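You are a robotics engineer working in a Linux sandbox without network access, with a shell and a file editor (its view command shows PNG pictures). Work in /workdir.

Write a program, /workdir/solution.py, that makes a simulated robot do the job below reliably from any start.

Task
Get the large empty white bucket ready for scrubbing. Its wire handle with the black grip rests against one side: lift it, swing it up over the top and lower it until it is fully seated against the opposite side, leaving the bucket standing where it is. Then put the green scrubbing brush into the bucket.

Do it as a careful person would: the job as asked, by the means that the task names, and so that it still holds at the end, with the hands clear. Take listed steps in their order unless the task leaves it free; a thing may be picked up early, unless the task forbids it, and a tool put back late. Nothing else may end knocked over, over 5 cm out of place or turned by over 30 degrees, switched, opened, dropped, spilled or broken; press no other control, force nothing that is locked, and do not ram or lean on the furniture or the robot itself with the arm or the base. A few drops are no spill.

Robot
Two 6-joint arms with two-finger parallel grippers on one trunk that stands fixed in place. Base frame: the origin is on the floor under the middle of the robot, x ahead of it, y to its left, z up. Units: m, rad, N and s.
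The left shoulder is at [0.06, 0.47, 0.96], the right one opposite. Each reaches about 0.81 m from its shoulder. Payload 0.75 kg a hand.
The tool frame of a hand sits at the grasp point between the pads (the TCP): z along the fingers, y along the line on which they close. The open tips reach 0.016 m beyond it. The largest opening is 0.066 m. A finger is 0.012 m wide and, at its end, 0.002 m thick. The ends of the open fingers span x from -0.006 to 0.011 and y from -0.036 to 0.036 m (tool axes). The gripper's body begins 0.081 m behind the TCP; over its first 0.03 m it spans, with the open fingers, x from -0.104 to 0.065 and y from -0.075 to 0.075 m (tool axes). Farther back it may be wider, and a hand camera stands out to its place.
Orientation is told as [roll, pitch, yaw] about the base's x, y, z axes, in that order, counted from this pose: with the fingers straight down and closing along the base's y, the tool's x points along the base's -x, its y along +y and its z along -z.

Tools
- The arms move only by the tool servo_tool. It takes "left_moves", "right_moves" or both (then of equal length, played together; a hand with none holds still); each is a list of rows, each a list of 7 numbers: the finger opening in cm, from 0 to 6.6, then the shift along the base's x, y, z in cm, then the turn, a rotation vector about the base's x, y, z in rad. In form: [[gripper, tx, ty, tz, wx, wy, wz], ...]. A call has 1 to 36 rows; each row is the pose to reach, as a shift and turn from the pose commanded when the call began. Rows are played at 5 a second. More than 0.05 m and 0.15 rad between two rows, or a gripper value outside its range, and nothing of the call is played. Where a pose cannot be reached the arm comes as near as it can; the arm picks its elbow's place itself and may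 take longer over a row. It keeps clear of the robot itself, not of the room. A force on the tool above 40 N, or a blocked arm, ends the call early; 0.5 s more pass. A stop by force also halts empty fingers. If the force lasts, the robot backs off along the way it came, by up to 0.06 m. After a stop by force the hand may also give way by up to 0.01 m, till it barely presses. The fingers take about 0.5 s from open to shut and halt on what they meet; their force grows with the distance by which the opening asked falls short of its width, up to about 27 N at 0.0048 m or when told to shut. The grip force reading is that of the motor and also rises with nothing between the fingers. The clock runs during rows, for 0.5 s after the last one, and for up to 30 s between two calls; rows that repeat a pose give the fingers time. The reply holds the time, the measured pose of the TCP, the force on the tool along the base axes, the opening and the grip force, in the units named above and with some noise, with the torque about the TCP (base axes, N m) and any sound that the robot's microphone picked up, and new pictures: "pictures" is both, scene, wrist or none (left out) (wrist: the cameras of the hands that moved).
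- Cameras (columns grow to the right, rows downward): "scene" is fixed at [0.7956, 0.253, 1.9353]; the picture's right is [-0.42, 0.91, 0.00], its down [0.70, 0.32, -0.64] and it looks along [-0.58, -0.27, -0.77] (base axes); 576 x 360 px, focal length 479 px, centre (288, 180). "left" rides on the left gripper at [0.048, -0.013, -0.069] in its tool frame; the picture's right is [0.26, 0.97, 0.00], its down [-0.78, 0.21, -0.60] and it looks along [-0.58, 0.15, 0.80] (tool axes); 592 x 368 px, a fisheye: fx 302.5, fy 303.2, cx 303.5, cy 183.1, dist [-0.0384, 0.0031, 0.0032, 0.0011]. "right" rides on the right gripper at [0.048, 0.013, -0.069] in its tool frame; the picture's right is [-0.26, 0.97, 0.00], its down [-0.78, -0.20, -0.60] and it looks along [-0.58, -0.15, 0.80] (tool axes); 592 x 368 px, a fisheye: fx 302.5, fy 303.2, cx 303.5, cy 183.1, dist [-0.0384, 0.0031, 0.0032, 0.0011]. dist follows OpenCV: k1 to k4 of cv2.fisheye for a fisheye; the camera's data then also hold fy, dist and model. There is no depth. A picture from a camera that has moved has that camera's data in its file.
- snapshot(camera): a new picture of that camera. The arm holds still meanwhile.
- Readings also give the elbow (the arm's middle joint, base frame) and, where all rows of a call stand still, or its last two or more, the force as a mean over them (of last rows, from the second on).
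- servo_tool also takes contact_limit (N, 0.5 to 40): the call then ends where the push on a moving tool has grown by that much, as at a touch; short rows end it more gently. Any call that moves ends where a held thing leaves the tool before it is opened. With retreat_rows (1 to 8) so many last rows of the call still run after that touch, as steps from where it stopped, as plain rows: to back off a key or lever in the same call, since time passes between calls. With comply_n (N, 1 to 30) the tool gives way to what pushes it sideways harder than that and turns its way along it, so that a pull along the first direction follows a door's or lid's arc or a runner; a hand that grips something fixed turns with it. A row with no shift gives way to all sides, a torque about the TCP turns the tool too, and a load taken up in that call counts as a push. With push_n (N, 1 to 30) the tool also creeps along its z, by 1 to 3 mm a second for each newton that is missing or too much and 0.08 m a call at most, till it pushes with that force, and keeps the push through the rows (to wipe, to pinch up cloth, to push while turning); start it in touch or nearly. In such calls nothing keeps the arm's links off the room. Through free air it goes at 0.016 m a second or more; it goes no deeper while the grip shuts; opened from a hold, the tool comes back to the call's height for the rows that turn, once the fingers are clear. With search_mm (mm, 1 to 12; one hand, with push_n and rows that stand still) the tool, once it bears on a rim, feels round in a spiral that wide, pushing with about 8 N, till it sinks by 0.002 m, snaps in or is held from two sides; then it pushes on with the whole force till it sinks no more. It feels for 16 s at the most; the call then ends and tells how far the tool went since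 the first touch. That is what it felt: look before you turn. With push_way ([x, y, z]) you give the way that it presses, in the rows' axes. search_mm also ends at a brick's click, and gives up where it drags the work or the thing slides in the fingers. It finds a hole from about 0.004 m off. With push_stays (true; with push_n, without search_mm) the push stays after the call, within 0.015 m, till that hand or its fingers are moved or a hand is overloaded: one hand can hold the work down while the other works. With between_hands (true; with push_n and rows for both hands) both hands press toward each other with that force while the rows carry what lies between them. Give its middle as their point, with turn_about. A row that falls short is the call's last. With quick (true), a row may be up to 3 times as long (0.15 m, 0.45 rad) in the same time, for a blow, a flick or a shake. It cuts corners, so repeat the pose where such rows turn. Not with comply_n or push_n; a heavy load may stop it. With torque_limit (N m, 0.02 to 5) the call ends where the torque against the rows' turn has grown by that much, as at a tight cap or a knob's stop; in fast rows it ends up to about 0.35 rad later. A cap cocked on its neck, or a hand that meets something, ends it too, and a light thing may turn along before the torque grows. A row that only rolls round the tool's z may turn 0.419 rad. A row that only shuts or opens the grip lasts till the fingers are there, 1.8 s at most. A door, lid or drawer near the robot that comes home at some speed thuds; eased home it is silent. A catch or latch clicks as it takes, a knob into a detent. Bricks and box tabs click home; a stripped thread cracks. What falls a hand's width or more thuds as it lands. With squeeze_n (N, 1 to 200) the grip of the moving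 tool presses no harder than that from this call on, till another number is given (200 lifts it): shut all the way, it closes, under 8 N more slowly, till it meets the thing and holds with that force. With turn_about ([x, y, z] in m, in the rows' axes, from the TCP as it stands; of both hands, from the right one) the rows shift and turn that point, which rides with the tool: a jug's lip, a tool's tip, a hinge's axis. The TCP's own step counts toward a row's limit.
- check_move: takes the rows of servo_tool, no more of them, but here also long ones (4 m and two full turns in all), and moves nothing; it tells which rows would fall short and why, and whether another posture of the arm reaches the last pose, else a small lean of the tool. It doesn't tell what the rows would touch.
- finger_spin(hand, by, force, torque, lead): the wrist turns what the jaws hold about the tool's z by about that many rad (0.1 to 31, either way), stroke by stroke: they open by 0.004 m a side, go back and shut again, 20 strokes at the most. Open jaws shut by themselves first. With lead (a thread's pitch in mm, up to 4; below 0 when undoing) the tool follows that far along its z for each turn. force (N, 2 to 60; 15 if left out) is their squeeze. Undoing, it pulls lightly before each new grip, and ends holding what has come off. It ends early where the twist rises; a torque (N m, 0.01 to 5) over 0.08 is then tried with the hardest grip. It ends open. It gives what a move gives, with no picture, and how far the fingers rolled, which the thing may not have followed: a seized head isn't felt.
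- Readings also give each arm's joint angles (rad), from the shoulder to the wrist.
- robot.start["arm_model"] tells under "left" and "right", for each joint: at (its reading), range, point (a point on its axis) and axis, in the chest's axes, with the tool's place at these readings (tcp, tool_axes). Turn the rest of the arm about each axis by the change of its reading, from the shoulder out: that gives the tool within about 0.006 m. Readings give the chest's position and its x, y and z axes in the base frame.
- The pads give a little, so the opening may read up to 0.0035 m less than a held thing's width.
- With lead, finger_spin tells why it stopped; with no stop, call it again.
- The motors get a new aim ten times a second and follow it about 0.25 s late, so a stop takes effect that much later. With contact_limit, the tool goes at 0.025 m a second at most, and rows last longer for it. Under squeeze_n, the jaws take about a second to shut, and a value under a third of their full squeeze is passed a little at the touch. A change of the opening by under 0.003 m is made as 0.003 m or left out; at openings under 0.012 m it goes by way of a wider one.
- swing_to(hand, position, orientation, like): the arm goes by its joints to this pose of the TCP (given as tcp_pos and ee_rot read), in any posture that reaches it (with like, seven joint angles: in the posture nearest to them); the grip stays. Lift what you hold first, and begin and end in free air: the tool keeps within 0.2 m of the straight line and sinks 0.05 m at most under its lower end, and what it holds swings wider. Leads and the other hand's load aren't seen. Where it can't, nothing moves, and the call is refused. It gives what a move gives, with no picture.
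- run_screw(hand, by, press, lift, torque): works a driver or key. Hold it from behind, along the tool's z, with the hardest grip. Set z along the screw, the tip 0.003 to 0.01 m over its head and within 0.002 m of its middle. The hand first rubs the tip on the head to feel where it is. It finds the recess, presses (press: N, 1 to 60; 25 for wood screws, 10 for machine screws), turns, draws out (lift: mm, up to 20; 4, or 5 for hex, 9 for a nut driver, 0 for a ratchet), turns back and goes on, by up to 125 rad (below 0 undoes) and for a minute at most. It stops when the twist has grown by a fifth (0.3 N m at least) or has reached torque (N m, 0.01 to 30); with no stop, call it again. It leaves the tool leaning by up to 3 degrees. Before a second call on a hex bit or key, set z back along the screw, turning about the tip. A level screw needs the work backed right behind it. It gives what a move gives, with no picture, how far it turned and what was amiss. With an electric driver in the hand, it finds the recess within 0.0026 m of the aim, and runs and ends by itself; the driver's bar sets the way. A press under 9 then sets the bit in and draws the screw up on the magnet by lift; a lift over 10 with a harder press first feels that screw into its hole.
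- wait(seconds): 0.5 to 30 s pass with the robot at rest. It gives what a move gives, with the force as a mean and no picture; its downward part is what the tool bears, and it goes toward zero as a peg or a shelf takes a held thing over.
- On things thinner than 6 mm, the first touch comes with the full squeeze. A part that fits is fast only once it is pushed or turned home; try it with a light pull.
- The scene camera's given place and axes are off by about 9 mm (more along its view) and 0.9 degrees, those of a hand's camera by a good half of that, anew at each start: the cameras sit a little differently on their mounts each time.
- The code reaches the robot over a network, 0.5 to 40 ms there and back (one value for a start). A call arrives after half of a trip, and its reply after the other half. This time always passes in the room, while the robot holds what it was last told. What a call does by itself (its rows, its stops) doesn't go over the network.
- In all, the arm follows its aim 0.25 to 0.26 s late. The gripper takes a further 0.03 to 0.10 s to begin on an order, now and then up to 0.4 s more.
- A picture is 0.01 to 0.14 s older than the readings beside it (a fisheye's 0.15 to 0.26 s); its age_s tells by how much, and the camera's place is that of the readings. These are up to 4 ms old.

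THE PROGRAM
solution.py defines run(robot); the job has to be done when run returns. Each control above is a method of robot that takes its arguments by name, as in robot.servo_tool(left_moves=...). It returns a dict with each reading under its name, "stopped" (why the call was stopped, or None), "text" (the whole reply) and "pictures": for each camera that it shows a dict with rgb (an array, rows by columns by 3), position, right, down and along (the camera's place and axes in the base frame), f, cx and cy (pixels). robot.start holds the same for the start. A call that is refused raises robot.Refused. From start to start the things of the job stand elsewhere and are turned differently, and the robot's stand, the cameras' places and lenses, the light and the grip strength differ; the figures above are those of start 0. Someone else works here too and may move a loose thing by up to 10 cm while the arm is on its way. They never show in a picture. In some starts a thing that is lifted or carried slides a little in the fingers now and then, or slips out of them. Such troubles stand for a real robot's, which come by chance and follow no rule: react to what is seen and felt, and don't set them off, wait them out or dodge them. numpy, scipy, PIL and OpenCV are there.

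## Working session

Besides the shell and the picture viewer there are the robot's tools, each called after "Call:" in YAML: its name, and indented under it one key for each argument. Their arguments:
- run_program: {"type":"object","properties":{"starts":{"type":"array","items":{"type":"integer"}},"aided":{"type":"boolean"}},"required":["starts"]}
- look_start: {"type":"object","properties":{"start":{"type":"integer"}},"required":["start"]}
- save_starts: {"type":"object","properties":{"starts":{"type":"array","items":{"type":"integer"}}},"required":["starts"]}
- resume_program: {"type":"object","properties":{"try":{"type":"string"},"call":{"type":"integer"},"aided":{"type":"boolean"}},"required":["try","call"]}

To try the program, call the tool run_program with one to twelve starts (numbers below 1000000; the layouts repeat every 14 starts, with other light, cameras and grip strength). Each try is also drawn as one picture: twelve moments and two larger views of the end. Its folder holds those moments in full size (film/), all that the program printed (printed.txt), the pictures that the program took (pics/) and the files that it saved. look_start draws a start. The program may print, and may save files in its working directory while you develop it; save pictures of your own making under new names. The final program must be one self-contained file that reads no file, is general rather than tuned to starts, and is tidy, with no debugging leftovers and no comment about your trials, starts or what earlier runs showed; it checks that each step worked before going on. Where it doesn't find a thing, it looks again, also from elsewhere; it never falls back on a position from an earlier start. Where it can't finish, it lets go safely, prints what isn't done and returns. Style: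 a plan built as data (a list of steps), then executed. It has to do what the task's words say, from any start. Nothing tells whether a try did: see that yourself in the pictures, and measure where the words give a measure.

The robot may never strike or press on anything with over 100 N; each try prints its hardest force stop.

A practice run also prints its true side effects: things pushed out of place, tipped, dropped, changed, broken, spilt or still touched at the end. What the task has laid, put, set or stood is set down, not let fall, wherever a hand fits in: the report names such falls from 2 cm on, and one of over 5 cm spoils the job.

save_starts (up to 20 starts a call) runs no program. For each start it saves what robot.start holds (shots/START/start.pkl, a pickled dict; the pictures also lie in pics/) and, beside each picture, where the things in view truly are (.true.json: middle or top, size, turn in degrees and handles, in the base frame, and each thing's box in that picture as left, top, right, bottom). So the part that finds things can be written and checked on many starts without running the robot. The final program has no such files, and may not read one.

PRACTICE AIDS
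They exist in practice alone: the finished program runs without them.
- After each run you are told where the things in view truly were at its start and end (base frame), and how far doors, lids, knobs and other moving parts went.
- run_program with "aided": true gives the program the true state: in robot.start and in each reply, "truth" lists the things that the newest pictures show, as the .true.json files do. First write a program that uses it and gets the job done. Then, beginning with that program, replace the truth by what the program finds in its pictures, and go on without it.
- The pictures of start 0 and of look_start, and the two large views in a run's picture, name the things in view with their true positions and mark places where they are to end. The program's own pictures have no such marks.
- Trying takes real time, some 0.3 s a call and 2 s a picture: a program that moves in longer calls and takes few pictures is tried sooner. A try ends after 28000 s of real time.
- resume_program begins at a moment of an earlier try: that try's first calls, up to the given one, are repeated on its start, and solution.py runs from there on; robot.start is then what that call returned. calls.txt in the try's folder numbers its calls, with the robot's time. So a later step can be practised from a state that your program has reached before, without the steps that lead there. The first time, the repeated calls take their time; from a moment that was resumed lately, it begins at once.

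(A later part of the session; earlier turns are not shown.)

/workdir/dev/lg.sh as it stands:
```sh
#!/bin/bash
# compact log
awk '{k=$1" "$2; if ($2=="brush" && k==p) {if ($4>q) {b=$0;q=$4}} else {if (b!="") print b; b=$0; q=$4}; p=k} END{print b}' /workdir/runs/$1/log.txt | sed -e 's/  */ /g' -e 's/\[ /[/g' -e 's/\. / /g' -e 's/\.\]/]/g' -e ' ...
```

```bash
cd /workdir; for s in 0 1 5 6 11 2 9 13; do echo "--- $s"; dev/lg.sh 025_start$s | grep -v "^==" | head -17 | cut -c1-150; done
```

```text
--- 0
 orient q 0.65 lead 32
 1 found q 0.65 r [-1 -11 -11 -3 -2 1] > r 316.8 z 469.9 psi -0.05 [0.457 -0.173] 178 | psi -0.05 [0.458, -0.17] 178 t0
 swing right 1 1 [0.5 -0.3 0.7 0.8] [0.9, 0.89]
 2 look q 0.64 r [-1 -7 -19 -9 0 14] r 311.5 z 461.1 > r 311.6 z 461.3 psi -0.05 [0.458 -0.173] 178 | psi -0.05 [0.458, -0.17] 178 t0
 3 look q 0.66 r [5 12 -17 -3 -15 6] r 206.9 z 292.4 > r 210.6 z 285.5 psi -0.04 [0.463 -0.171] 178 | psi -0.05 [0.458, -0.17] 178 t0
 4 look q 0.65 r [4 9 -14 -1 -19 0] r 165.4 z 279.6 > r 166.4 z 279.5 psi -0.04 [0.464 -0.17 ] 178 | psi -0.05 [0.458, -0.17] 178 t0
 5 look q 0.62 r [2 8 -15 -1 -15 -6] r 135.0 z 286.7 > r 135.5 z 287.4 psi 0.38 [0.464 -0.17 ] 177 | psi 0.38 [0.458, -0.17] 178 t0
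 6 look q 0.64 r [8 5 -11 -15 -12 18] r 136.2 z 341.2 > r 134.4 z 339.4 psi 1.00 [0.463 -0.172] 178 | psi 1.00 [0.458, -0.17] 178 t0
 7 look q 0.62 r [0 9 -18 -12 -9 16] r 133.3 z 315.4 > r 138.2 z 316.4 psi 2.37 [0.463 -0.171] 178 | psi 2.37 [0.458, -0.171] 178 t0
 8 look q 0.61 r [-1 7 -18 -10 -8 17] r 133.5 z 286.0 > r 133.8 z 286.7 psi 2.68 [0.463 -0.171] 178 | psi 2.69 [0.457, -0.171] 177 t0
 9 look q 0.57 r [-3 6 -17 -11 -5 23] r 143.8 z 271.9 > r 144.6 z 272.3 psi 2.90 [0.463 -0.17 ] 178 | psi 2.90 [0.457, -0.171] 177 t0
10 look q 0.52 r [-3 4 -19 -17 -8 23] r 144.5 z 259.2 > r 144.3 z 259.1 psi 3.03 [0.464 -0.17 ] 178 | psi 3.02 [0.457, -0.171] 177 t0
11 look q 0.64 r [-4 3 -9 -10 -12 9] r 187.0 z 255.6 > r 189.1 z 256.1 psi 3.20 [0.461 -0.171] 177 | psi 3.19 [0.457, -0.171] 177 t0
Done: the handle is seated on the other side and the brush is in the bucket.
--- 1
 orient q 0.61 lead 34
 1 found q 0.61 r [1 -14 -12 8 45 8] > r 298.6 z 452.8 psi -0.04 [0.431 -0.151] 181 | psi -0.05 [0.437, -0.142] 182 t0
 swing right 1 1 [0.5 -0.3 0.7 0.8] [0.88, 0.89]
 2 look q 0.60 r [-3 -12 -19 20 44 12] r 286.7 z 446.7 > r 288.8 z 448.9 psi -0.04 [0.428 -0.146] 181 | psi -0.05 [0.437, -0.142] 182 t0
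 3 look q 0.61 r [1 17 -17 41 41 -15] r 207.7 z 292.8 > r 210.9 z 281.6 psi -0.04 [0.431 -0.139] 182 | psi -0.05 [0.437, -0.142] 182 t0
 4 look q 0.59 r [1 21 -16 39 43 -14] r 167.7 z 280.9 > r 167.2 z 280.1 psi -0.04 [0.431 -0.139] 183 | psi -0.05 [0.437, -0.142] 182 t0
 5 look q 0.60 r [-3 -1 -2 37 27 -17] r 135.8 z 288.0 > r 139.7 z 290.4 psi 0.40 [0.431 -0.137] 182 | psi 0.40 [0.437, -0.142] 182 t0
 6 look q 0.58 r [-1 4 -6 35 25 -3] r 135.0 z 339.4 > r 133.4 z 340.2 psi 1.01 [0.431 -0.138] 182 | psi 1.01 [0.437, -0.142] 182 t0
 7 look q 0.61 r [-13 1 -6 42 36 -19] r 133.2 z 314.4 > r 139.1 z 318.0 psi 2.35 [0.432 -0.136] 183 | psi 2.37 [0.437, -0.143] 182 t0
 8 look q 0.59 r [-10 3 -6 46 31 -18] r 132.6 z 286.2 > r 131.6 z 286.0 psi 2.69 [0.432 -0.136] 183 | psi 2.70 [0.436, -0.143] 181 t0
 9 look q 0.56 r [-14 -5 -5 37 34 -11] r 143.7 z 271.7 > r 145.7 z 273.3 psi 2.90 [0.431 -0.136] 183 | psi 2.91 [0.437, -0.143] 181 t0
10 look q 0.55 r [-14 -3 -5 33 30 -6] r 145.6 z 259.8 > r 145.8 z 257.5 psi 3.05 [0.432 -0.136] 183 | psi 3.04 [0.436, -0.143] 181 t0
11 look q 0.64 r [-13 -3 0 38 31 -18] r 185.7 z 255.6 > r 186.3 z 255.8 psi 3.20 [0.43 -0.137] 182 | psi 3.19 [0.436, -0.143] 181 t0
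Done: the handle is seated on the other side and the brush is in the bucket.
--- 5
 orient q 0.56 lead 22
 1 found q 0.56 r [2 -12 -8 -1 25 -12] > r 285.4 z 452.4 psi -0.05 [0.432 -0.091] 149 | psi -0.05 [0.437, -0.084] 151 t0
 swing right 1 1 [0.5 0 0.7 0 ] [0.91, 0.71]
 2 look q 0.59 r [-0 -17 -5 15 32 -39] r 291.7 z 445.5 > r 289.8 z 445.0 psi -0.05 [0.428 -0.09 ] 150 | psi -0.05 [0.437, -0.084] 151 t0
 3 look q 0.60 r [6 -2 -13 18 52 -56] r 208.6 z 292.6 > r 211.3 z 289.4 psi -0.05 [0.429 -0.088] 151 | psi -0.05 [0.437, -0.084] 151 t0
 4 look q 0.59 r [5 -4 -15 25 50 -57] r 165.8 z 280.3 > r 165.5 z 280.8 psi -0.04 [0.428 -0.088] 151 | psi -0.05 [0.437, -0.084] 151 t0
 5 look q 0.56 r [6 -5 -4 39 51 -52] r 135.7 z 285.4 > r 133.8 z 279.6 psi 0.33 [0.427 -0.092] 150 | psi 0.33 [0.44, -0.084] 152 t0
 6 look q 0.59 r [2 -11 4 27 43 -40] r 134.7 z 339.8 > r 136.9 z 342.9 psi 1.05 [0.428 -0.088] 151 | psi 1.05 [0.44, -0.085] 152 t0
 7 look q 0.56 r [-10 -1 -4 34 37 -47] r 137.2 z 316.0 > r 144.8 z 315.9 psi 2.42 [0.429 -0.082] 152 | psi 2.43 [0.439, -0.085] 152 t0
 8 look q 0.57 r [-11 -1 -2 33 33 -42] r 136.2 z 286.6 > r 136.1 z 286.1 psi 2.69 [0.428 -0.084] 152 | psi 2.70 [0.438, -0.085] 151 t0
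 9 look q 0.55 r [-10 3 -4 33 33 -44] r 144.4 z 275.1 > r 144.3 z 273.3 psi 2.85 [0.428 -0.083] 152 | psi 2.85 [0.438, -0.085] 151 t0
10 look q 0.60 r [-10 3 -6 30 33 -46] r 145.6 z 258.8 > r 145.7 z 257.0 psi 3.01 [0.429 -0.083] 152 | psi 3.01 [0.438, -0.085] 151 t0
11 look q 0.59 r [-10 4 -3 32 30 -45] r 185.4 z 256.4 > r 184.9 z 256.1 psi 3.20 [0.429 -0.083] 152 | psi 3.19 [0.438, -0.085] 151 t0
Done: the handle is seated on the other side and the brush is in the bucket.
--- 6
 orient q 0.64 lead 27
 1 found q 0.64 r [0 -17 -12 27 -3 31] > r 297.6 z 457.4 psi -0.05 [0.439 -0.02 ] 193 | psi -0.05 [0.438, -0.015] 193 t0
 swing left -1 1 [0.5 0 0.7 0.55] [0.91, 0.74]
 2 look q 0.59 l [-2 -3 -10 -20 47 2] r 291.1 z 442.8 > r 291.7 z 442.6 psi -0.05 [0.434 -0.009] 194 | psi -0.05 [0.438, -0.015] 193 t0
 3 look q 0.60 l [5 5 -5 -41 43 16] r 208.1 z 295.2 > r 205.9 z 286.0 psi -0.05 [0.435 -0.012] 193 | psi -0.05 [0.438, -0.015] 193 t0
 4 look q 0.60 l [7 7 -4 -38 39 15] r 165.8 z 280.0 > r 163.9 z 279.7 psi -0.04 [0.435 -0.012] 193 | psi -0.05 [0.438, -0.015] 193 t0
 5 look q 0.65 l [12 1 2 -33 19 9] r 135.5 z 285.5 > r 135.7 z 288.1 psi 0.40 [0.436 -0.015] 194 | psi 0.39 [0.438, -0.015] 193 t0
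 6 look q 0.66 l [13 -3 -2 -34 24 6] r 134.7 z 340.4 > r 137.0 z 343.0 psi 1.00 [0.435 -0.015] 194 | psi 1.00 [0.438, -0.015] 193 t0
 7 look q 0.61 l [18 -29 10 -11 30 -22] r 135.1 z 316.5 > r 140.8 z 321.9 psi 2.33 [0.435 -0.013] 194 | psi 2.37 [0.438, -0.014] 193 t0
 8 look q 0.53 l [19 -26 9 -14 27 -21] r 137.0 z 286.9 > r 138.2 z 285.7 psi 2.74 [0.436 -0.015] 193 | psi 2.76 [0.438, -0.015] 194 t0
 9 look q 0.63 l [19 -21 7 -15 27 -17] r 145.1 z 273.2 > r 145.6 z 272.4 psi 2.91 [0.435 -0.015] 193 | psi 2.92 [0.438, -0.015] 194 t0
10 look q 0.57 l [20 -19 7 -16 26 -16] r 145.8 z 258.1 > r 146.9 z 257.9 psi 3.05 [0.435 -0.016] 194 | psi 3.05 [0.437, -0.015] 194 t0
11 look q 0.65 l [19 -13 8 -30 18 -3] r 184.9 z 254.6 > r 185.4 z 253.2 psi 3.19 [0.434 -0.015] 194 | psi 3.19 [0.437, -0.014] 194 t0
Done: the handle is seated on the other side and the brush is in the bucket.
--- 11
 orient q 0.58 lead 23
 1 found q 0.58 r [-0 -16 -11 47 36 48] > r 308.2 z 456.4 psi -0.05 [0.372 -0.082] 192 | psi -0.05 [0.381, -0.079] 192 t0
 swing left -1 1 [0.7 0 0.9 0 ] [0.84, 0.75]
 2 look q 0.53 l [-13 -10 -26 -14 17 28] r 294.5 z 447.9 > r 309.6 z 460.0 psi -0.05 [0.375 -0.073] 191 | psi -0.05 [0.381, -0.079] 192 t0
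 3 look q 0.47 l [-35 -2 0 -5 16 18] r 208.3 z 295.4 > r 218.7 z 284.4 psi -0.04 [0.377 -0.081] 191 | psi -0.05 [0.381, -0.079] 192 t0
 4 look q 0.49 l [-28 12 -1 4 10 8] r 165.8 z 282.0 > r 160.3 z 276.5 psi -0.04 [0.376 -0.081] 191 | psi -0.05 [0.381, -0.079] 192 t0
 5 look q 0.65 l [-36 6 -10 -8 19 28] r 136.1 z 286.7 > r 138.7 z 291.3 psi 0.47 [0.374 -0.08 ] 192 | psi 0.47 [0.381, -0.079] 192 t0
 6 look q 0.60 l [-27 -1 -12 14 19 0] r 133.6 z 323.5 > r 135.2 z 330.3 psi 1.05 [0.374 -0.077] 191 | psi 1.03 [0.38, -0.076] 190 t0
 7 look q 0.55 l [-14 5 -16 2 -13 6] r 136.1 z 301.7 > r 142.4 z 303.7 psi 2.42 [0.376 -0.081] 190 | psi 2.42 [0.378, -0.075] 191 t0
 8 look q 0.54 l [-10 4 -13 -2 -13 10] r 136.3 z 286.2 > r 138.2 z 286.6 psi 2.62 [0.374 -0.08 ] 191 | psi 2.62 [0.375, -0.076] 192 t0
 9 look q 0.58 l [-8 7 -13 -7 -12 17] r 143.2 z 271.6 > r 144.1 z 271.4 psi 2.83 [0.373 -0.08 ] 192 | psi 2.83 [0.374, -0.075] 193 t0
10 look q 0.58 l [-8 9 -14 -9 -13 18] r 146.5 z 261.0 > r 146.1 z 260.7 psi 2.96 [0.371 -0.08 ] 193 | psi 2.95 [0.373, -0.075] 194 t0
11 look q 0.62 l [-9 10 -13 -11 -17 18] r 184.6 z 257.4 > r 185.8 z 257.8 psi 3.20 [0.369 -0.08 ] 194 | psi 3.19 [0.371, -0.075] 195 t0
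Done: the handle is seated on the other side and the brush is in the bucket.
--- 2
 orient q 0.60 lead 32
 1 found q 0.60 l [2 -28 -21 -27 48 -26] > r 295.7 z 459.6 psi -0.05 [0.355 0.036] 162 | psi -0.05 [0.372, 0.032] 164 t0
 swing right 1 1 [0.7 0 0.7 0 ] [0.92, 0.79]
 2 look q 0.64 r [10 1 -20 -17 -25 -13] r 305.7 z 454.7 > r 326.0 z 467.0 psi -0.05 [0.373 0.037] 166 | psi -0.05 [0.372, 0.032] 164 t0
 3 look q 0.65 r [21 3 -22 -18 -47 -5] r 207.3 z 294.2 > r 211.0 z 292.1 psi -0.04 [0.373 0.037] 166 | psi -0.05 [0.372, 0.032] 164 t0
 4 look q 0.62 r [23 -3 -12 -22 -52 -4] r 165.7 z 280.4 > r 166.3 z 279.9 psi -0.05 [0.373 0.038] 166 | psi -0.05 [0.372, 0.032] 164 t0
 5 look q 0.70 r [22 6 -18 -17 -42 -4] r 135.5 z 285.4 > r 131.8 z 282.1 psi 0.40 [0.372 0.037] 165 | psi 0.40 [0.372, 0.032] 164 t0
 6 look q 0.62 r [21 13 -30 -15 -16 1] r 134.0 z 328.9 > r 132.5 z 327.2 psi 0.99 [0.37 0.036] 165 | psi 0.98 [0.372, 0.031] 165 t0
 7 look q 0.59 r [23 17 -20 -24 -32 20] r 136.6 z 316.7 > r 132.6 z 311.8 psi 2.39 [0.37 0.034] 165 | psi 2.37 [0.371, 0.03] 164 t0
Could not swing the handle over the top: a pose is beyond the right arm.
Could not back off: a pose is beyond the right arm.
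 recover q 0.60 lead 24 psi 3.19
 9 found q 0.60 l [11 -2 -20 5 17 -43] > r 287.1 z 446.6 psi 3.19 [0.373 0.03 ] 167 | psi 3.19 [0.371, 0.029] 164 t0
Done: the handle is seated on the other side and the brush is in the bucket.
--- 9
 orient q 0.64 lead 20
 1 found q 0.64 r [0 -3 -5 18 -47 18] > r 312.5 z 454.9 psi -0.05 [0.499 -0.039] 109 | psi -0.05 [0.49, -0.046] 111 t0
 swing right 1 1 [0.7 0.55 0.5 0 ] [0.92, 0.86]
 2 look q 0.64 r [-3 -0 -6 26 -45 11] r 249.7 z 393.3 > r 247.5 z 390.8 psi -0.06 [0.498 -0.036] 110 | psi -0.05 [0.49, -0.046] 111 t0
 3 look q 0.65 r [-6 -2 -4 46 -53 -8] r 207.7 z 290.9 > r 205.4 z 287.8 psi -0.05 [0.496 -0.035] 112 | psi -0.05 [0.49, -0.046] 111 t0
 4 look q 0.60 r [-7 -0 -9 45 -56 -11] r 166.2 z 282.1 > r 165.6 z 282.9 psi -0.06 [0.496 -0.035] 112 | psi -0.05 [0.49, -0.046] 111 t0
 5 look q 0.52 r [-6 1 -18 50 -47 -29] r 135.5 z 285.1 > r 136.7 z 286.9 psi 0.42 [0.496 -0.036] 112 | psi 0.42 [0.49, -0.046] 111 t0
 6 look q 0.70 r [-7 -1 -14 54 -45 -18] r 134.1 z 334.3 > r 133.3 z 333.2 psi 1.00 [0.496 -0.035] 112 | psi 0.99 [0.49, -0.046] 111 t0
 7 look q 0.63 r [-9 6 -16 38 -29 -8] r 141.9 z 334.3 > r 136.8 z 328.8 psi 2.35 [0.494 -0.04 ] 111 | psi 2.36 [0.488, -0.045] 110 t0
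 8 look q 0.65 r [-13 3 -13 45 -27 -6] r 136.8 z 287.8 > r 139.0 z 288.6 psi 2.75 [0.494 -0.039] 111 | psi 2.75 [0.488, -0.045] 110 t0
 9 look q 0.58 r [-11 3 -14 43 -24 -3] r 144.6 z 272.7 > r 144.7 z 272.7 psi 2.91 [0.494 -0.039] 111 | psi 2.92 [0.488, -0.045] 110 t0
10 look q 0.60 r [-12 7 -12 43 -26 -5] r 145.3 z 259.8 > r 145.0 z 257.4 psi 3.02 [0.494 -0.039] 111 | psi 3.02 [0.488, -0.045] 110 t0
11 look q 0.58 r [-13 8 -17 44 -22 -4] r 186.7 z 252.3 > r 188.0 z 254.1 psi 3.19 [0.494 -0.038] 111 | psi 3.19 [0.488, -0.045] 110 t0
Done: the handle is seated on the other side and the brush is in the bucket.
--- 13
 orient q 0.62 lead 16
 1 found q 0.62 l [1 -6 -5 7 -20 -7] > r 307.7 z 457.5 psi -0.06 [0.465 0.009] 241 | psi -0.05 [0.46, 0.01] 243 t0
 swing left -1 1 [0.7 0.3 0.7 0 ] [0.88, 0.75]
 2 look q 0.63 l [-2 -3 -7 20 -26 -23] r 304.0 z 450.4 > r 305.0 z 450.7 psi -0.06 [0.468 0.01 ] 242 | psi -0.05 [0.46, 0.01] 243 t0
Could not reach under the handle: a pose is beyond the left arm.
 recover q 0.64 lead 27 psi -0.06
 4 found q 0.64 l [2 -4 -13 20 -12 -31] > r 307.3 z 454.2 psi -0.06 [0.467 0.015] 244 | psi -0.05 [0.46, 0.01] 243 t0
 swing left -1 1 [0.7 0.3 0.7 0 ] [0.88, 0.75]
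 5 look q 0.63 l [-1 -10 -15 24 -8 -38] r 303.1 z 450.5 > r 306.3 z 454.2 psi -0.06 [0.467 0.017] 244 | psi -0.05 [0.46, 0.01] 243 t0
Could not reach under the handle: a pose is beyond the left arm.
 recover q 0.65 lead 26 psi -0.05
 7 found q 0.65 l [1 -12 -15 21 -5 -42] > r 304.2 z 453.6 psi -0.05 [0.466 0.016] 244 | psi -0.05 [0.46, 0.01] 243 t0
 swing left -1 1 [0.7 0.3 0.7 0 ] [0.88, 0.75]
 8 look q 0.63 l [-2 -16 -13 21 -4 -37] r 303.9 z 452.0 > r 306.1 z 453.5 psi -0.05 [0.466 0.018] 244 | psi -0.05 [0.46, 0.01] 243 t0
Could not reach under the handle: a pose is beyond the left arm.
 recover q 0.62 lead 23 psi -0.05
10 found q 0.62 l [-1 -16 -11 24 1 -38] > r 302.0 z 453.9 psi -0.05 [0.467 0.021] 244 | psi -0.05 [0.46, 0.01] 243 t0
```

```bash
cd /workdir && ls . src dev && wc -l src/*.py && cat src/e_swing.py src/j_job.py src/z_run.py
```

```text
.:
__pycache__
dev
pics
runs
shots
solution.py
src
start0

dev:
ba.pkl
ba.py
ba2.py
bench1.py
bench2.py
brushfit.py
brushfit2.py
c.png
c1.png
c_new.py
cam0.py
crop.py
e1.py
e2.py
e3.py
e4.py
e5.py
e6.py
e7.py
e8.py
e9.py
ed.py
edge0.py
fing.py
fit0.py
hdr.py
kin0.py
lg.sh
lib0.py
m_left_0.png
m_left_1.png
m_right_0.png
m_right_1.png
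m_scene_0.png
m_scene_1.png
mk.sh
mont.py
plan14.py
sheet.py
sol_024.py
sw0.py
sw14.py
swingonly.py
t.py
tail.py
util.py
wrap.py
zoom.py

src:
a_kin.py
b_motion.py
c_vision.py
d_bucket.py
e_swing.py
f_brush.py
g_carry.py
j_job.py
z_run.py
  125 src/a_kin.py
  211 src/b_motion.py
  185 src/c_vision.py
  243 src/d_bucket.py
   73 src/e_swing.py
  122 src/f_brush.py
  175 src/g_carry.py
  402 src/j_job.py
   60 src/z_run.py
 1596 total


# ----------------------------------------------------------------------------
# Swinging the handle: the wire lies on one finger while the hand rolls with it
# ----------------------------------------------------------------------------
PASSING_RIM, WELL_IN, NARROW = 0.1442, 0.135, 0.016
OVER_RIM, CLEAR_OF_RIM = 0.031, 0.048


@dataclass
class Swing:
    """Which hand takes which half of the wire; ends holds, for the first and the last pose, the place on the
    wire (rad from the grip) and the fingers' slant toward the hinge."""
    hand: str
    side: int
    flip: int
    ends: np.ndarray

    def shape(self, angle):
        done = np.clip((angle - 0.5) / 1.8, 0, 1)[..., None]
        return np.moveaxis(self.ends[..., 0, :] * (1 - done) + self.ends[..., 1, :] * done, -1, 0)

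    def angle_at(self, height, far):
        """Handle angle at which the wire is so high above the hinge where the finger bears it."""
        angle = np.arcsin(height / (WIRE_RADIUS * np.cos(self.ends[int(far), 0])))
        return np.pi - angle if far else angle

    def pose(self, angle, below=0.0, out=0.0, deeper=0.0):
        """TCP, tool axes (bucket's frame) and finger opening that bear the handle at these angles.

        Only the very fingertip fits between rim and wire. Over the top the fingers close round the wire, and on the
        way down they dip, so that the wire slides to their tip without dragging the bucket along.
        """
        angle = np.asarray(angle, float)
        place, slant = self.shape(angle)
        outward, onward = handle_axes(angle)

        def toward(azimuth):
            return np.cos(azimuth)[..., None] * outward + np.sin(azimuth)[..., None] * self.side * Y

        height = WIRE_RADIUS * np.cos(place) * np.sin(angle)
        radius = (np.interp(height, [OVER_RIM, CLEAR_OF_RIM], [PASSING_RIM - deeper, WELL_IN])
                  + 0.005 * abs(np.sin(slant)) + out)
        gap = np.interp(angle, [0.8, 1.3, 2.05, 2.45], [OPEN, NARROW, NARROW, OPEN])
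        behind = np.clip((np.pi / 2 - angle) / 0.2, -1, 1)[..., None]
        dip = np.interp(angle, [2.0, 2.6], [0, 0.36])[..., None] * np.cross(onward, toward(place))
        tip = HINGE_HEIGHT * Z + radius[..., None] * toward(place) - behind * (WIRE_THICKNESS + below) * onward
        dipped = Rotation.from_rotvec(dip.reshape(-1, 3)).as_matrix().reshape(dip.shape + (3,))
        axes = dipped @ frame(-toward(place + slant), -self.side * onward)
        finger = FINGERTIP + behind * self.side * gap[..., None] / 2 * Y
        return tip - apply(axes, finger), axes, gap


def choose_swing(belief):
    """The way to swing the handle that keeps best inside an arm's limits and nearest to square on the wire."""
    end = np.array([(place, slant) for place in (0.5, 0.7, 0.9, 1.1) for slant in (-0.3, 0, 0.3, 0.55, 0.8)])
    ends = np.array([(first, last) for first in end for last in end])
    awkward = (0.8 / np.cos(ends[..., 0]) + 0.7 * abs(ends[..., 1])) @ [1.2, 1]
    angles = np.r_[RESTING, np.linspace(RESTING, SEATED, 18), SEATED]
    out = np.r_[0.05, np.zeros(18), 0.035]
    options = []
    for hand, side, flip in itertools.product(OTHER, (-1, 1), (-1, 1)):
        tcp, axes, _ = Swing(hand, side, flip, ends[:, None]).pose(angles, out=out)
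        q, room = inverse(hand, *belief.to_world(tcp, axes), flip)
        centres, radii = arm_spheres(hand, q, hand_spheres(hand, OPEN)[:12])
        clear = (np.minimum(room_distance(centres), bucket_distance(centres, belief.centre)) - radii).min((1, 2))
        room = room.min(1)
        fits = (room > 0.03) & (clear > 0.008) & (abs(np.diff(q, axis=1)).max((1, 2)) < 0.7)
        score = 4 * np.minimum(room, 0.25) + 40 * np.minimum(clear, 0.025) - awkward + 0.1 * flip
        options += [(score[i], Swing(hand, side, flip, ends[i])) for i in np.flatnonzero(fits)]
    if not options:
        raise Trouble('neither arm can follow the handle all the way')
    return max(options, key=lambda option: option[0])[1]


# ----------------------------------------------------------------------------
# The job
# ----------------------------------------------------------------------------
class Job:
    def __init__(self, robot):
        self.robot = robot
        self.arms = {hand: Arm(robot, hand) for hand in OTHER}
        self.mounts = {hand: find_mount(hand, robot.start['pictures'][hand], arm.opening)
                       for hand, arm in self.arms.items()}
        self.belief, self.oriented = Belief(), False
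        self.swing, self.deeper = None, 0.0
        self.brush, self.in_bucket = None, False
        self.holder, self.held, self.takers = None, None, None
        self.way_out = {}

    # What is so ----------------------------------------------------------------

    def handle_is_down(self):
        return self.belief.mean[HANDLE] > SEATED - 0.08

    def brush_is_in(self):
        return self.in_bucket

    def brush_is_taken(self):
        return self.in_bucket or self.holder is not None

    # Seeing --------------------------------------------------------------------

    def settle(self, seconds=0.5):
        reading = self.robot.wait(seconds=seconds)
        for arm in self.arms.values():
            arm.reading = reading

    def picture(self, name):
        self.settle()
        picture = self.robot.snapshot(camera=name)['pictures'][name]
        if name == 'scene':
            return View(picture)
        arm = self.arms[name]
        if arm.opening > OPEN - 0.002 and self.mounts[name][1] < 0.9:
            self.mounts[name] = max(self.mounts[name], find_mount(name, picture, arm.opening), key=lambda m: m[1])
        view = View(picture, arm, self.mounts[name][0])
        self.belief.note(view)
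        return view

    def camera(self, view):
        return view.pose(self.belief.mean[ERRORS[view.name]])

    def believe(self, belief):
        self.belief = belief
        for hand, arm in self.arms.items():
            arm.error = belief.mean[ERRORS[hand]]

    def look_at_bucket(self, hand, angles=(), reaches=(30, 14, 6, 3)):
        """Corrects the belief from a hand's picture, with the handle near one of these angles."""
        view = self.picture(hand)
        view.blind = np.maximum(view.blind, cv2.dilate(view.is_green.astype(np.float32), np.ones((9, 9))))
        self.belief.loosen(np.r_[PLACE, HEADING], [0.001, 0.001, 0.005])
        guesses = [self.belief.supposing(HANDLE, angle, 0.01 if angle in (RESTING, SEATED) else 0.08)
                   for angle in angles] or [copy.deepcopy(self.belief)]
        steady = best(guess.seeing(view, reaches) for guess in guesses)
        for guess in guesses:
            guess.loosen(np.r_[PLACE, HEADING], [0.006, 0.006, 0.04])
        shoved = best(guess.seeing(view, (50, 24, 10, 5, 3)) for guess in guesses)
        found = shoved if shoved.quality > steady.quality + 0.08 else steady
        if found.quality < 0.47:
            raise Trouble('the bucket is not where it was')
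        self.believe(found)

    def look_at_brush(self, hand, shift, turning):
        """Corrects the brush's pose, known to about this shift and turn, from a hand's picture; gives the change."""
        view, reach = self.picture(hand), int(np.clip(3000 * shift, 14, 70))
        camera, (position, axes) = self.camera(view), self.brush
        asides = [0 * X] + ([X, -X, Y, -Y] if shift > 0.01 else [])
        seen = best(fit_brush(view, camera, (position + shift * camera[1] @ aside, axes), [shift] * 3 + [turning] * 3,
                              (reach, reach // 2, 12, 6, 3)) for aside in asides)
        if seen.quality < 0.33:
            raise Trouble('the brush is not where it was')
        self.brush = seen.pose
        return norm(seen.pose[0] - position)

    def hold(self, hand, held):
        """Notes which hand has the brush, and the brush's pose in it."""
        self.holder, self.held = hand, held
        for arm in self.arms.values():
            arm.load = brush_spheres(held) if arm.hand == hand else np.zeros((0, 4))

    def check_hold(self):
        """Makes sure that the brush is in the hand, and sees how it sits there."""
        view = self.picture(self.holder)
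        if not self.arms[self.holder].has_brush:
            raise Trouble('the brush slipped out of the hand')
        seen = fit_brush(view, view.mount, self.held, [0.005] * 3 + [0.12] * 3, (50, 25, 12, 6, 3))
        if seen.quality > 0.33:
            self.hold(self.holder, seen.pose)

    # Moving --------------------------------------------------------------------

    def clearance(self, hand):
        """A function that tells how far an arm, at given joint angles, keeps from everything."""
        others = [np.column_stack(self.arms[OTHER[hand]].spheres())]
        if self.brush and not self.holder:
            others.append(brush_spheres(self.brush))
        if np.sin(self.belief.mean[HANDLE]) > 0.2:
            wire = np.c_[turn(2, np.linspace(-1.5, 1.5, 21))[..., 0] * WIRE_RADIUS, np.ones(21)]
            others.append(np.c_[self.belief.to_world(posed(wire, self.belief.mean[HANDLE]))[0], np.full(21, 0.012)])
        others = np.vstack(others)

        def distance(q):
            centres, radii = self.arms[hand].spheres(q)
            return (np.minimum.reduce([room_distance(centres), bucket_distance(centres, self.belief.centre),
                                       sphere_distance(centres, others[:, :3], others[:, 3])]) - radii).min(-1)
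        return distance

    def travel(self, hand, tcp, axes, flip=1):
        q, room = inverse(hand, tcp, axes, flip)
        if room < 0:
            raise Trouble(f'a pose is beyond the {hand} arm')
        self.arms[hand].travel(q, self.clearance(hand))

    def park(self, hand):
        arm = self.arms[hand]
        if abs(arm.q - arm.home).max() > 0.2:
            arm.travel(arm.home, self.clearance(hand))

    def aim_camera(self, hand, target, azimuth, distance, height):
        """Brings a hand's camera to about this side of a target, and points it there; False if it can't."""
        spread = np.array(list(itertools.product([0, -0.25, 0.25, -0.5, 0.5], [0, -0.06, 0.06, 0.12], [0, -0.06])))
        eyes = (target + turn(2, azimuth + spread[:, 0])[..., 0] * (distance + spread[:, 1:2])
                + (height + spread[:, 2:]) * Z)
        position, axes = self.mounts[hand][0]
        cameras = frame(target - eyes, X + Y)[:, None] @ turn(2, np.arange(0, 2 * np.pi, 0.13)) @ turn(0, -0.15)
        tools = cameras @ axes.T
        q, room = inverse(hand, eyes[:, None] - tools @ position, tools, 1)
        cost = 0.3 * norm(q - self.arms[hand].q) + (abs(spread) @ [1.0, 4, 4])[:, None]
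        usable = (room > 0.15) & (self.clearance(hand)(q) > 0.06)
        if usable.any():
            self.arms[hand].travel(q[usable][cost[usable].argmin()], self.clearance(hand))
        return usable.any()

    def overlook_bucket(self, hand, azimuth, distance=0.26):
        return self.aim_camera(hand, np.r_[self.belief.centre, TABLE + HINGE_HEIGHT], azimuth, distance, 0.3)

    def wire_pose(self, angle, **changes):
        return self.belief.to_world(*self.swing.pose(angle, deeper=self.deeper, **changes)[:2])

    def sweep(self, start, end, step=0.007):
        angles = np.linspace(start, end, int(abs(end - start) / 0.03) + 2)[1:]
        self.arms[self.swing.hand].trace(*self.wire_pose(angles), step, self.swing.pose(angles)[2])

    def take_brush(self, grasp):
        """Comes up to the brush, looking at it on the way, and shuts the fingers on its bar."""
        arm = self.arms[grasp.hand]
        self.travel(grasp.hand, *grasp.tool(self.brush, STAND_OFF))
        if self.look_at_brush(grasp.hand, 0.025, 0.12) > 0.015:
            self.travel(grasp.hand, *grasp.tool(self.brush, STAND_OFF))
            self.look_at_brush(grasp.hand, 0.01, 0.1)
        arm.move(*grasp.tool(self.brush, 0.05))
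        self.look_at_brush(grasp.hand, 0.006, 0.05)
        arm.grip(grasp.gap)
        arm.move(*grasp.tool(self.brush), within=0.002)
        self.look_at_brush(grasp.hand, 0.003, 0.03)
        arm.move(*grasp.tool(self.brush), within=0.002)
        arm.grip(0)
        if not arm.has_brush:
            raise Trouble('the fingers missed the brush')
        self.hold(grasp.hand, inverted(grasp.pose))

    def let_go(self, grasp):
        """Opens the fingers and draws the hand back the way it would come for this grasp."""
        arm = self.arms[grasp.hand]
        arm.grip(grasp.gap)
        arm.trace(*grasp.tool(chained(arm.pose, inverted(grasp.pose)), np.linspace(0, STAND_OFF, 11)[1:]))
        arm.grip(OPEN)

    def descent(self):
        cost, poses = plan_descent(self.holder, self.held, self.belief.centre)
        if not np.isfinite(cost):
            raise Trouble('as it is held, the brush cannot be set down in the bucket')
        return poses

    def leave_bucket(self, arm):
        tcp, axes = self.way_out.pop(arm.hand)
        nearest = norm(tcp - arm.pose[0]).argmin()
        arm.trace(tcp[nearest::-1], axes[nearest::-1])

    def lay_brush_aside(self):
        """Sets the held brush down on a free part of the bench."""
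        grasp, arm = Grasp(self.holder, inverted(self.held), AJAR), self.arms[self.holder]
        self.park(OTHER[self.holder])
        position, axes = plan_laying_aside(grasp, self.belief.centre)
        self.travel(grasp.hand, *grasp.tool((position + 0.04 * Z, axes)))
        arm.move(*grasp.tool((position - 0.005 * Z, axes)), step=0.004)
        self.hold(None, None)
        self.brush = position, axes
        self.let_go(grasp)

    def back_off(self):
        """After a trouble: notes whether the brush is still held, and takes the hands out of tight places."""
        self.settle(1.0)
        if self.holder and not self.arms[self.holder].has_brush:
            self.hold(None, None)
            self.brush = None
        for hand, arm in self.arms.items():
            if hand != self.holder and arm.gap < NARROW / 2:
                arm.grip(AJAR)
            if hand in self.way_out:
                self.leave_bucket(arm)
            elif hand != self.holder and self.clearance(hand)(arm.q) < 0.03:
                tcp, axes = arm.pose
                arm.move(tcp - 0.06 * axes[:, 2], axes)
            if hand != self.holder and arm.gap < OPEN:
                arm.grip(OPEN)

    # Steps with the handle -----------------------------------------------------

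    def get_ready(self):
        for arm in self.arms.values():
            if not arm.swing(arm.q):
                raise Trouble(f'the {arm.hand} arm does not answer')

    def find_bucket(self):
        """Finds the bucket's body in the scene's picture, then its turn and its handle from a hand."""
        known = self.belief if self.oriented else self.belief.supposing(HEADING, np.pi, 0.5)
        seen = locate_bucket(known, self.picture('scene'))
        if seen.quality > 0.5:
            self.believe(seen)
        near = min(OTHER, key=lambda hand: norm(SHOULDER[hand][:2] - self.belief.centre) + (hand == self.holder))
        for hand, swerve in ((near, 0.3), (OTHER[near], 0.5), (near, 1.4), (OTHER[near], 1.4)):
            self.park(OTHER[hand])
            if not self.overlook_bucket(hand, np.pi - swerve * np.sign(SHOULDER[hand][1])):
                continue
            view = self.picture(hand)
            body = locate_bucket(self.belief, view)
            seen, lead = recover_handle(body, view) if self.oriented else orient_bucket(self.belief, view, body)
            if seen.quality > 0.5:
                self.believe(seen)
                if lead > (7 if self.oriented else 12):
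                    self.oriented = True
                    return
        raise Trouble('the bucket and its handle were not found')

    def reach_under_wire(self):
        self.swing = choose_swing(self.belief)
        hand, arm, angle = self.swing.hand, self.arms[self.swing.hand], self.belief.mean[HANDLE]
        self.park(OTHER[hand])
        if self.overlook_bucket(hand, self.belief.mean[HEADING] + self.swing.side * self.swing.ends[0, 0]):
            self.look_at_bucket(hand, reaches=(40, 20, 8, 3))
        self.travel(hand, *self.wire_pose(angle, below=-0.06, out=0.055), self.swing.flip)
        self.look_at_bucket(hand)
        arm.move(*self.wire_pose(angle, below=-0.045, out=0.016), within=0.003)
        self.look_at_bucket(hand)
        arm.move(*self.wire_pose(angle, below=0.008, out=0.016))
        arm.move(*self.wire_pose(angle, below=0.008), step=0.004, within=0.001)

    def lift_handle(self):
        hand, start = self.swing.hand, self.belief.mean[HANDLE]
        raised = max(start, self.swing.angle_at(CLEAR_OF_RIM, far=False))
        self.arms[hand].move(*self.wire_pose(start), within=0.001)
        self.sweep(start, raised, step=0.004)
        self.look_at_bucket(hand, (RESTING, raised))
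        if self.belief.mean[HANDLE] < raised / 2:
            self.deeper = min(self.deeper + 0.0015, 0.003)
            raise Trouble('the handle did not come up')

    def swing_over(self):
        start = max(self.belief.mean[HANDLE], self.swing.angle_at(CLEAR_OF_RIM, far=False))
        stops = [start] + [angle for angle in (1.0, 2.35, self.swing.angle_at(CLEAR_OF_RIM, far=True)) if angle > start]
        for start, end in zip(stops, stops[1:]):
            self.sweep(start, end)
            self.look_at_bucket(self.swing.hand, (RESTING, end - 0.2, end, end + 0.2, SEATED))
            if self.belief.mean[HANDLE] < 0.2:
                raise Trouble('the handle slipped back')

    def lower_handle(self):
        """Lowers the fingertip past the rim, a little farther out each time that it lands on it, and on down."""
        hand, arm = self.swing.hand, self.arms[self.swing.hand]
        clear, over, past = (self.swing.angle_at(height, far=True) for height in (CLEAR_OF_RIM, OVER_RIM, 0.015))
        self.deeper = 0.001
        self.sweep(clear, over, step=0.004)
        for self.deeper in (-0.0003, -0.002, -0.0035, -0.005):
            self.look_at_bucket(hand, (over, SEATED))
            arm.move(*self.wire_pose(over), within=0.001)
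            self.sweep(over, past, step=0.003)
            self.look_at_bucket(hand, (past, SEATED))
            if arm.pose[0][2] < self.wire_pose(past)[0][2] + 0.005:
                break
            self.sweep(past, over, step=0.004)
        self.sweep(past, SEATED, step=0.004)
        arm.move(*self.wire_pose(SEATED, below=0.008))
        arm.move(*self.wire_pose(SEATED, below=0.008, out=0.025))
        arm.move(*self.wire_pose(SEATED, below=-0.02, out=0.04))
        self.look_at_bucket(hand, (SEATED - 0.3, SEATED - 0.05))
        if not self.handle_is_down():
            raise Trouble('the handle is not seated')

    def check_handle(self):
        """Sees from each hand in turn that the handle stays down, which also tells how each arm's readings err."""
        for hand in sorted(OTHER, key=lambda hand: norm(self.arms[hand].pose[0][:2] - self.belief.centre)):
            toward = SHOULDER[hand][:2] - self.belief.centre
            self.park(OTHER[hand])
            if self.overlook_bucket(hand, np.arctan2(toward[1], toward[0])):
                self.look_at_bucket(hand, (RESTING, SEATED), reaches=(60, 30, 12, 6, 3))
                if not self.handle_is_down():
                    raise Trouble('the handle is not on the far side')

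    # Steps with the brush ------------------------------------------------------

    def find_brush(self):
        """Looks from a hand where the scene's picture shows green, then along the bench and in the bucket."""
        self.clear_hands()
        view = self.picture('scene')
        bench = [np.array([0.42, y, TABLE]) for y in (0.25, 0.5, 0.05, -0.3)]
        for place in green_places(view, self.camera(view)) + bench:
            hand = min(OTHER, key=lambda hand: norm(SHOULDER[hand] - place))
            toward = SHOULDER[hand] - place
            self.park(OTHER[hand])
            if self.aim_camera(hand, place, np.arctan2(toward[1], toward[0]), 0.09, 0.28):
                view = self.picture(hand)
                seen = locate_brush(view, self.camera(view))
                if seen and norm(seen.pose[0][:2] - self.belief.centre) > FOOT_RADIUS:
                    self.brush = seen.pose
                    return
        self.check_brush()

    def pick_up_brush(self):
        self.takers = placing_grasps(self.belief.centre)
        grasp = choose_pick(self.brush, self.belief.centre, self.takers)
        self.park(OTHER[grasp.hand])
        self.take_brush(grasp)
        tcp, axes = self.arms[grasp.hand].pose
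        self.arms[grasp.hand].move(tcp + 0.05 * Z, axes)
        self.check_hold()

    def pass_brush(self):
        """Gives the brush to the other hand if that one can set it down better."""
        giver, arm = Grasp(self.holder, inverted(self.held), AJAR), self.arms[self.holder]
        cost, _, taker, meeting = plan_passing([giver], self.takers, self.belief.centre)
        alone = plan_descent(self.holder, self.held, self.belief.centre)[0]
        if not np.isfinite(min(cost, alone)):
            self.lay_brush_aside()
            raise Trouble('the brush has to be taken in another way')
        self.park(OTHER[self.holder])
        if cost < alone:
            self.travel(giver.hand, *giver.tool(meeting))
            self.check_hold()
            giver = Grasp(self.holder, inverted(self.held), AJAR)
            arm.move(*giver.tool(meeting), within=0.004)
            self.travel(taker.hand, *taker.tool(meeting, STAND_OFF))
            self.brush = chained(arm.pose, self.held)
            self.look_at_brush(taker.hand, 0.025, 0.12)
            tcp, axes = arm.pose
            arm.move(tcp + meeting[0] - self.brush[0], axes)
            self.brush = self.brush[0] + arm.pose[0] - tcp, self.brush[1]
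            self.take_brush(taker)
            self.let_go(giver)
            self.park(giver.hand)
            self.check_hold()

    def bring_over_bucket(self):
        tcp, axes = self.descent()
        self.travel(self.holder, tcp[0], axes[0])
        self.check_hold()
        self.look_at_bucket(self.holder, reaches=(50, 24, 12, 6, 3))

    def set_down_brush(self):
        arm = self.arms[self.holder]
        tcp, axes = self.way_out[arm.hand] = self.descent()
        third = len(tcp) // 3
        arm.move(tcp[0], axes[0])
        arm.trace(tcp[:third], axes[:third])
        self.look_at_bucket(arm.hand)
        self.check_hold()
        tcp, axes = self.way_out[arm.hand] = self.descent()
        arm.move(tcp[third], axes[third])
        arm.trace(tcp[third:], axes[third:], step=0.007)
        arm.move(tcp[-1] - 0.003 * Z, axes[-1], within=0.003)
        self.check_hold()
        arm.grip(AJAR)
        self.hold(None, None)
        self.brush = None
        self.leave_bucket(arm)
        arm.grip(OPEN)

    def check_brush(self):
        """Looks into the bucket for the brush, with either hand."""
        for hand in sorted(OTHER, key=lambda hand: norm(self.arms[hand].pose[0][:2] - self.belief.centre)):
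            toward = SHOULDER[hand][:2] - self.belief.centre
            self.park(OTHER[hand])
            if self.overlook_bucket(hand, np.arctan2(toward[1], toward[0]), 0.08):
                view = self.picture(hand)
                self.in_bucket = any(norm(place[:2] - self.belief.centre) < RIM_RADIUS
                                     for place in green_places(view, self.camera(view)))
                if self.in_bucket:
                    return
        raise Trouble('the brush is not to be seen in the bucket')

    def clear_hands(self):
        for hand in sorted(OTHER, key=lambda hand: self.arms[hand].pose[0][2], reverse=True):
            self.park(hand)


# ----------------------------------------------------------------------------
# The plan, and carrying it out
# ----------------------------------------------------------------------------
@dataclass
class Step:
    what: str
    action: Callable
    retry_from: str = None
    unless: Callable = None


PLAN = [
    Step('get the arms ready', Job.get_ready),
    Step('find the bucket', Job.find_bucket),
    Step('reach under the handle', Job.reach_under_wire, 'find the bucket', Job.handle_is_down),
    Step('lift the handle', Job.lift_handle, 'find the bucket', Job.handle_is_down),
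    Step('swing the handle over the top', Job.swing_over, 'find the bucket', Job.handle_is_down),
    Step('lower the handle till it is seated', Job.lower_handle, 'find the bucket', Job.handle_is_down),
    Step('see the handle seated', Job.check_handle, 'find the bucket', Job.brush_is_taken),
    Step('find the brush', Job.find_brush, None, Job.brush_is_taken),
    Step('pick up the brush', Job.pick_up_brush, 'find the brush', Job.brush_is_taken),
    Step('get the brush into the better hand', Job.pass_brush, 'find the brush', Job.brush_is_in),
    Step('bring the brush over the bucket', Job.bring_over_bucket, 'find the bucket', Job.brush_is_in),
    Step('set the brush down in the bucket', Job.set_down_brush, 'find the bucket', Job.brush_is_in),
    Step('see the brush in the bucket', Job.check_brush, 'find the brush', Job.brush_is_in),
    Step('take the hands clear', Job.clear_hands),
]
TRIES_PER_STEP = 5


def attempt(job, what, action):
    """Runs an action of the job; if it fails, prints why and gives False."""
    try:
        action(job)
        return True
    except (Trouble, job.robot.Refused) as trouble:
        print(f'Could not {what}: {trouble}.')
        return False


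def run(robot):
    job, names, failures = Job(robot), [step.what for step in PLAN], Counter()
    index = 0
    while index < len(PLAN):
        step = PLAN[index]
        if (step.unless and step.unless(job)) or attempt(job, step.what, step.action):
            index += 1
            continue
        failures[step.what] += 1
        attempt(job, 'back off', Job.back_off)
        if failures[step.what] == TRIES_PER_STEP:
            if job.holder:
                attempt(job, 'lay the brush aside', Job.lay_brush_aside)
            attempt(job, 'take the hands clear', Job.clear_hands)
            print('Not done: ' + '; '.join(names[index:]) + '.')
            return
        index = names.index(step.retry_from or step.what)
    print('Done: the handle is seated on the other side and the brush is in the bucket.')
```

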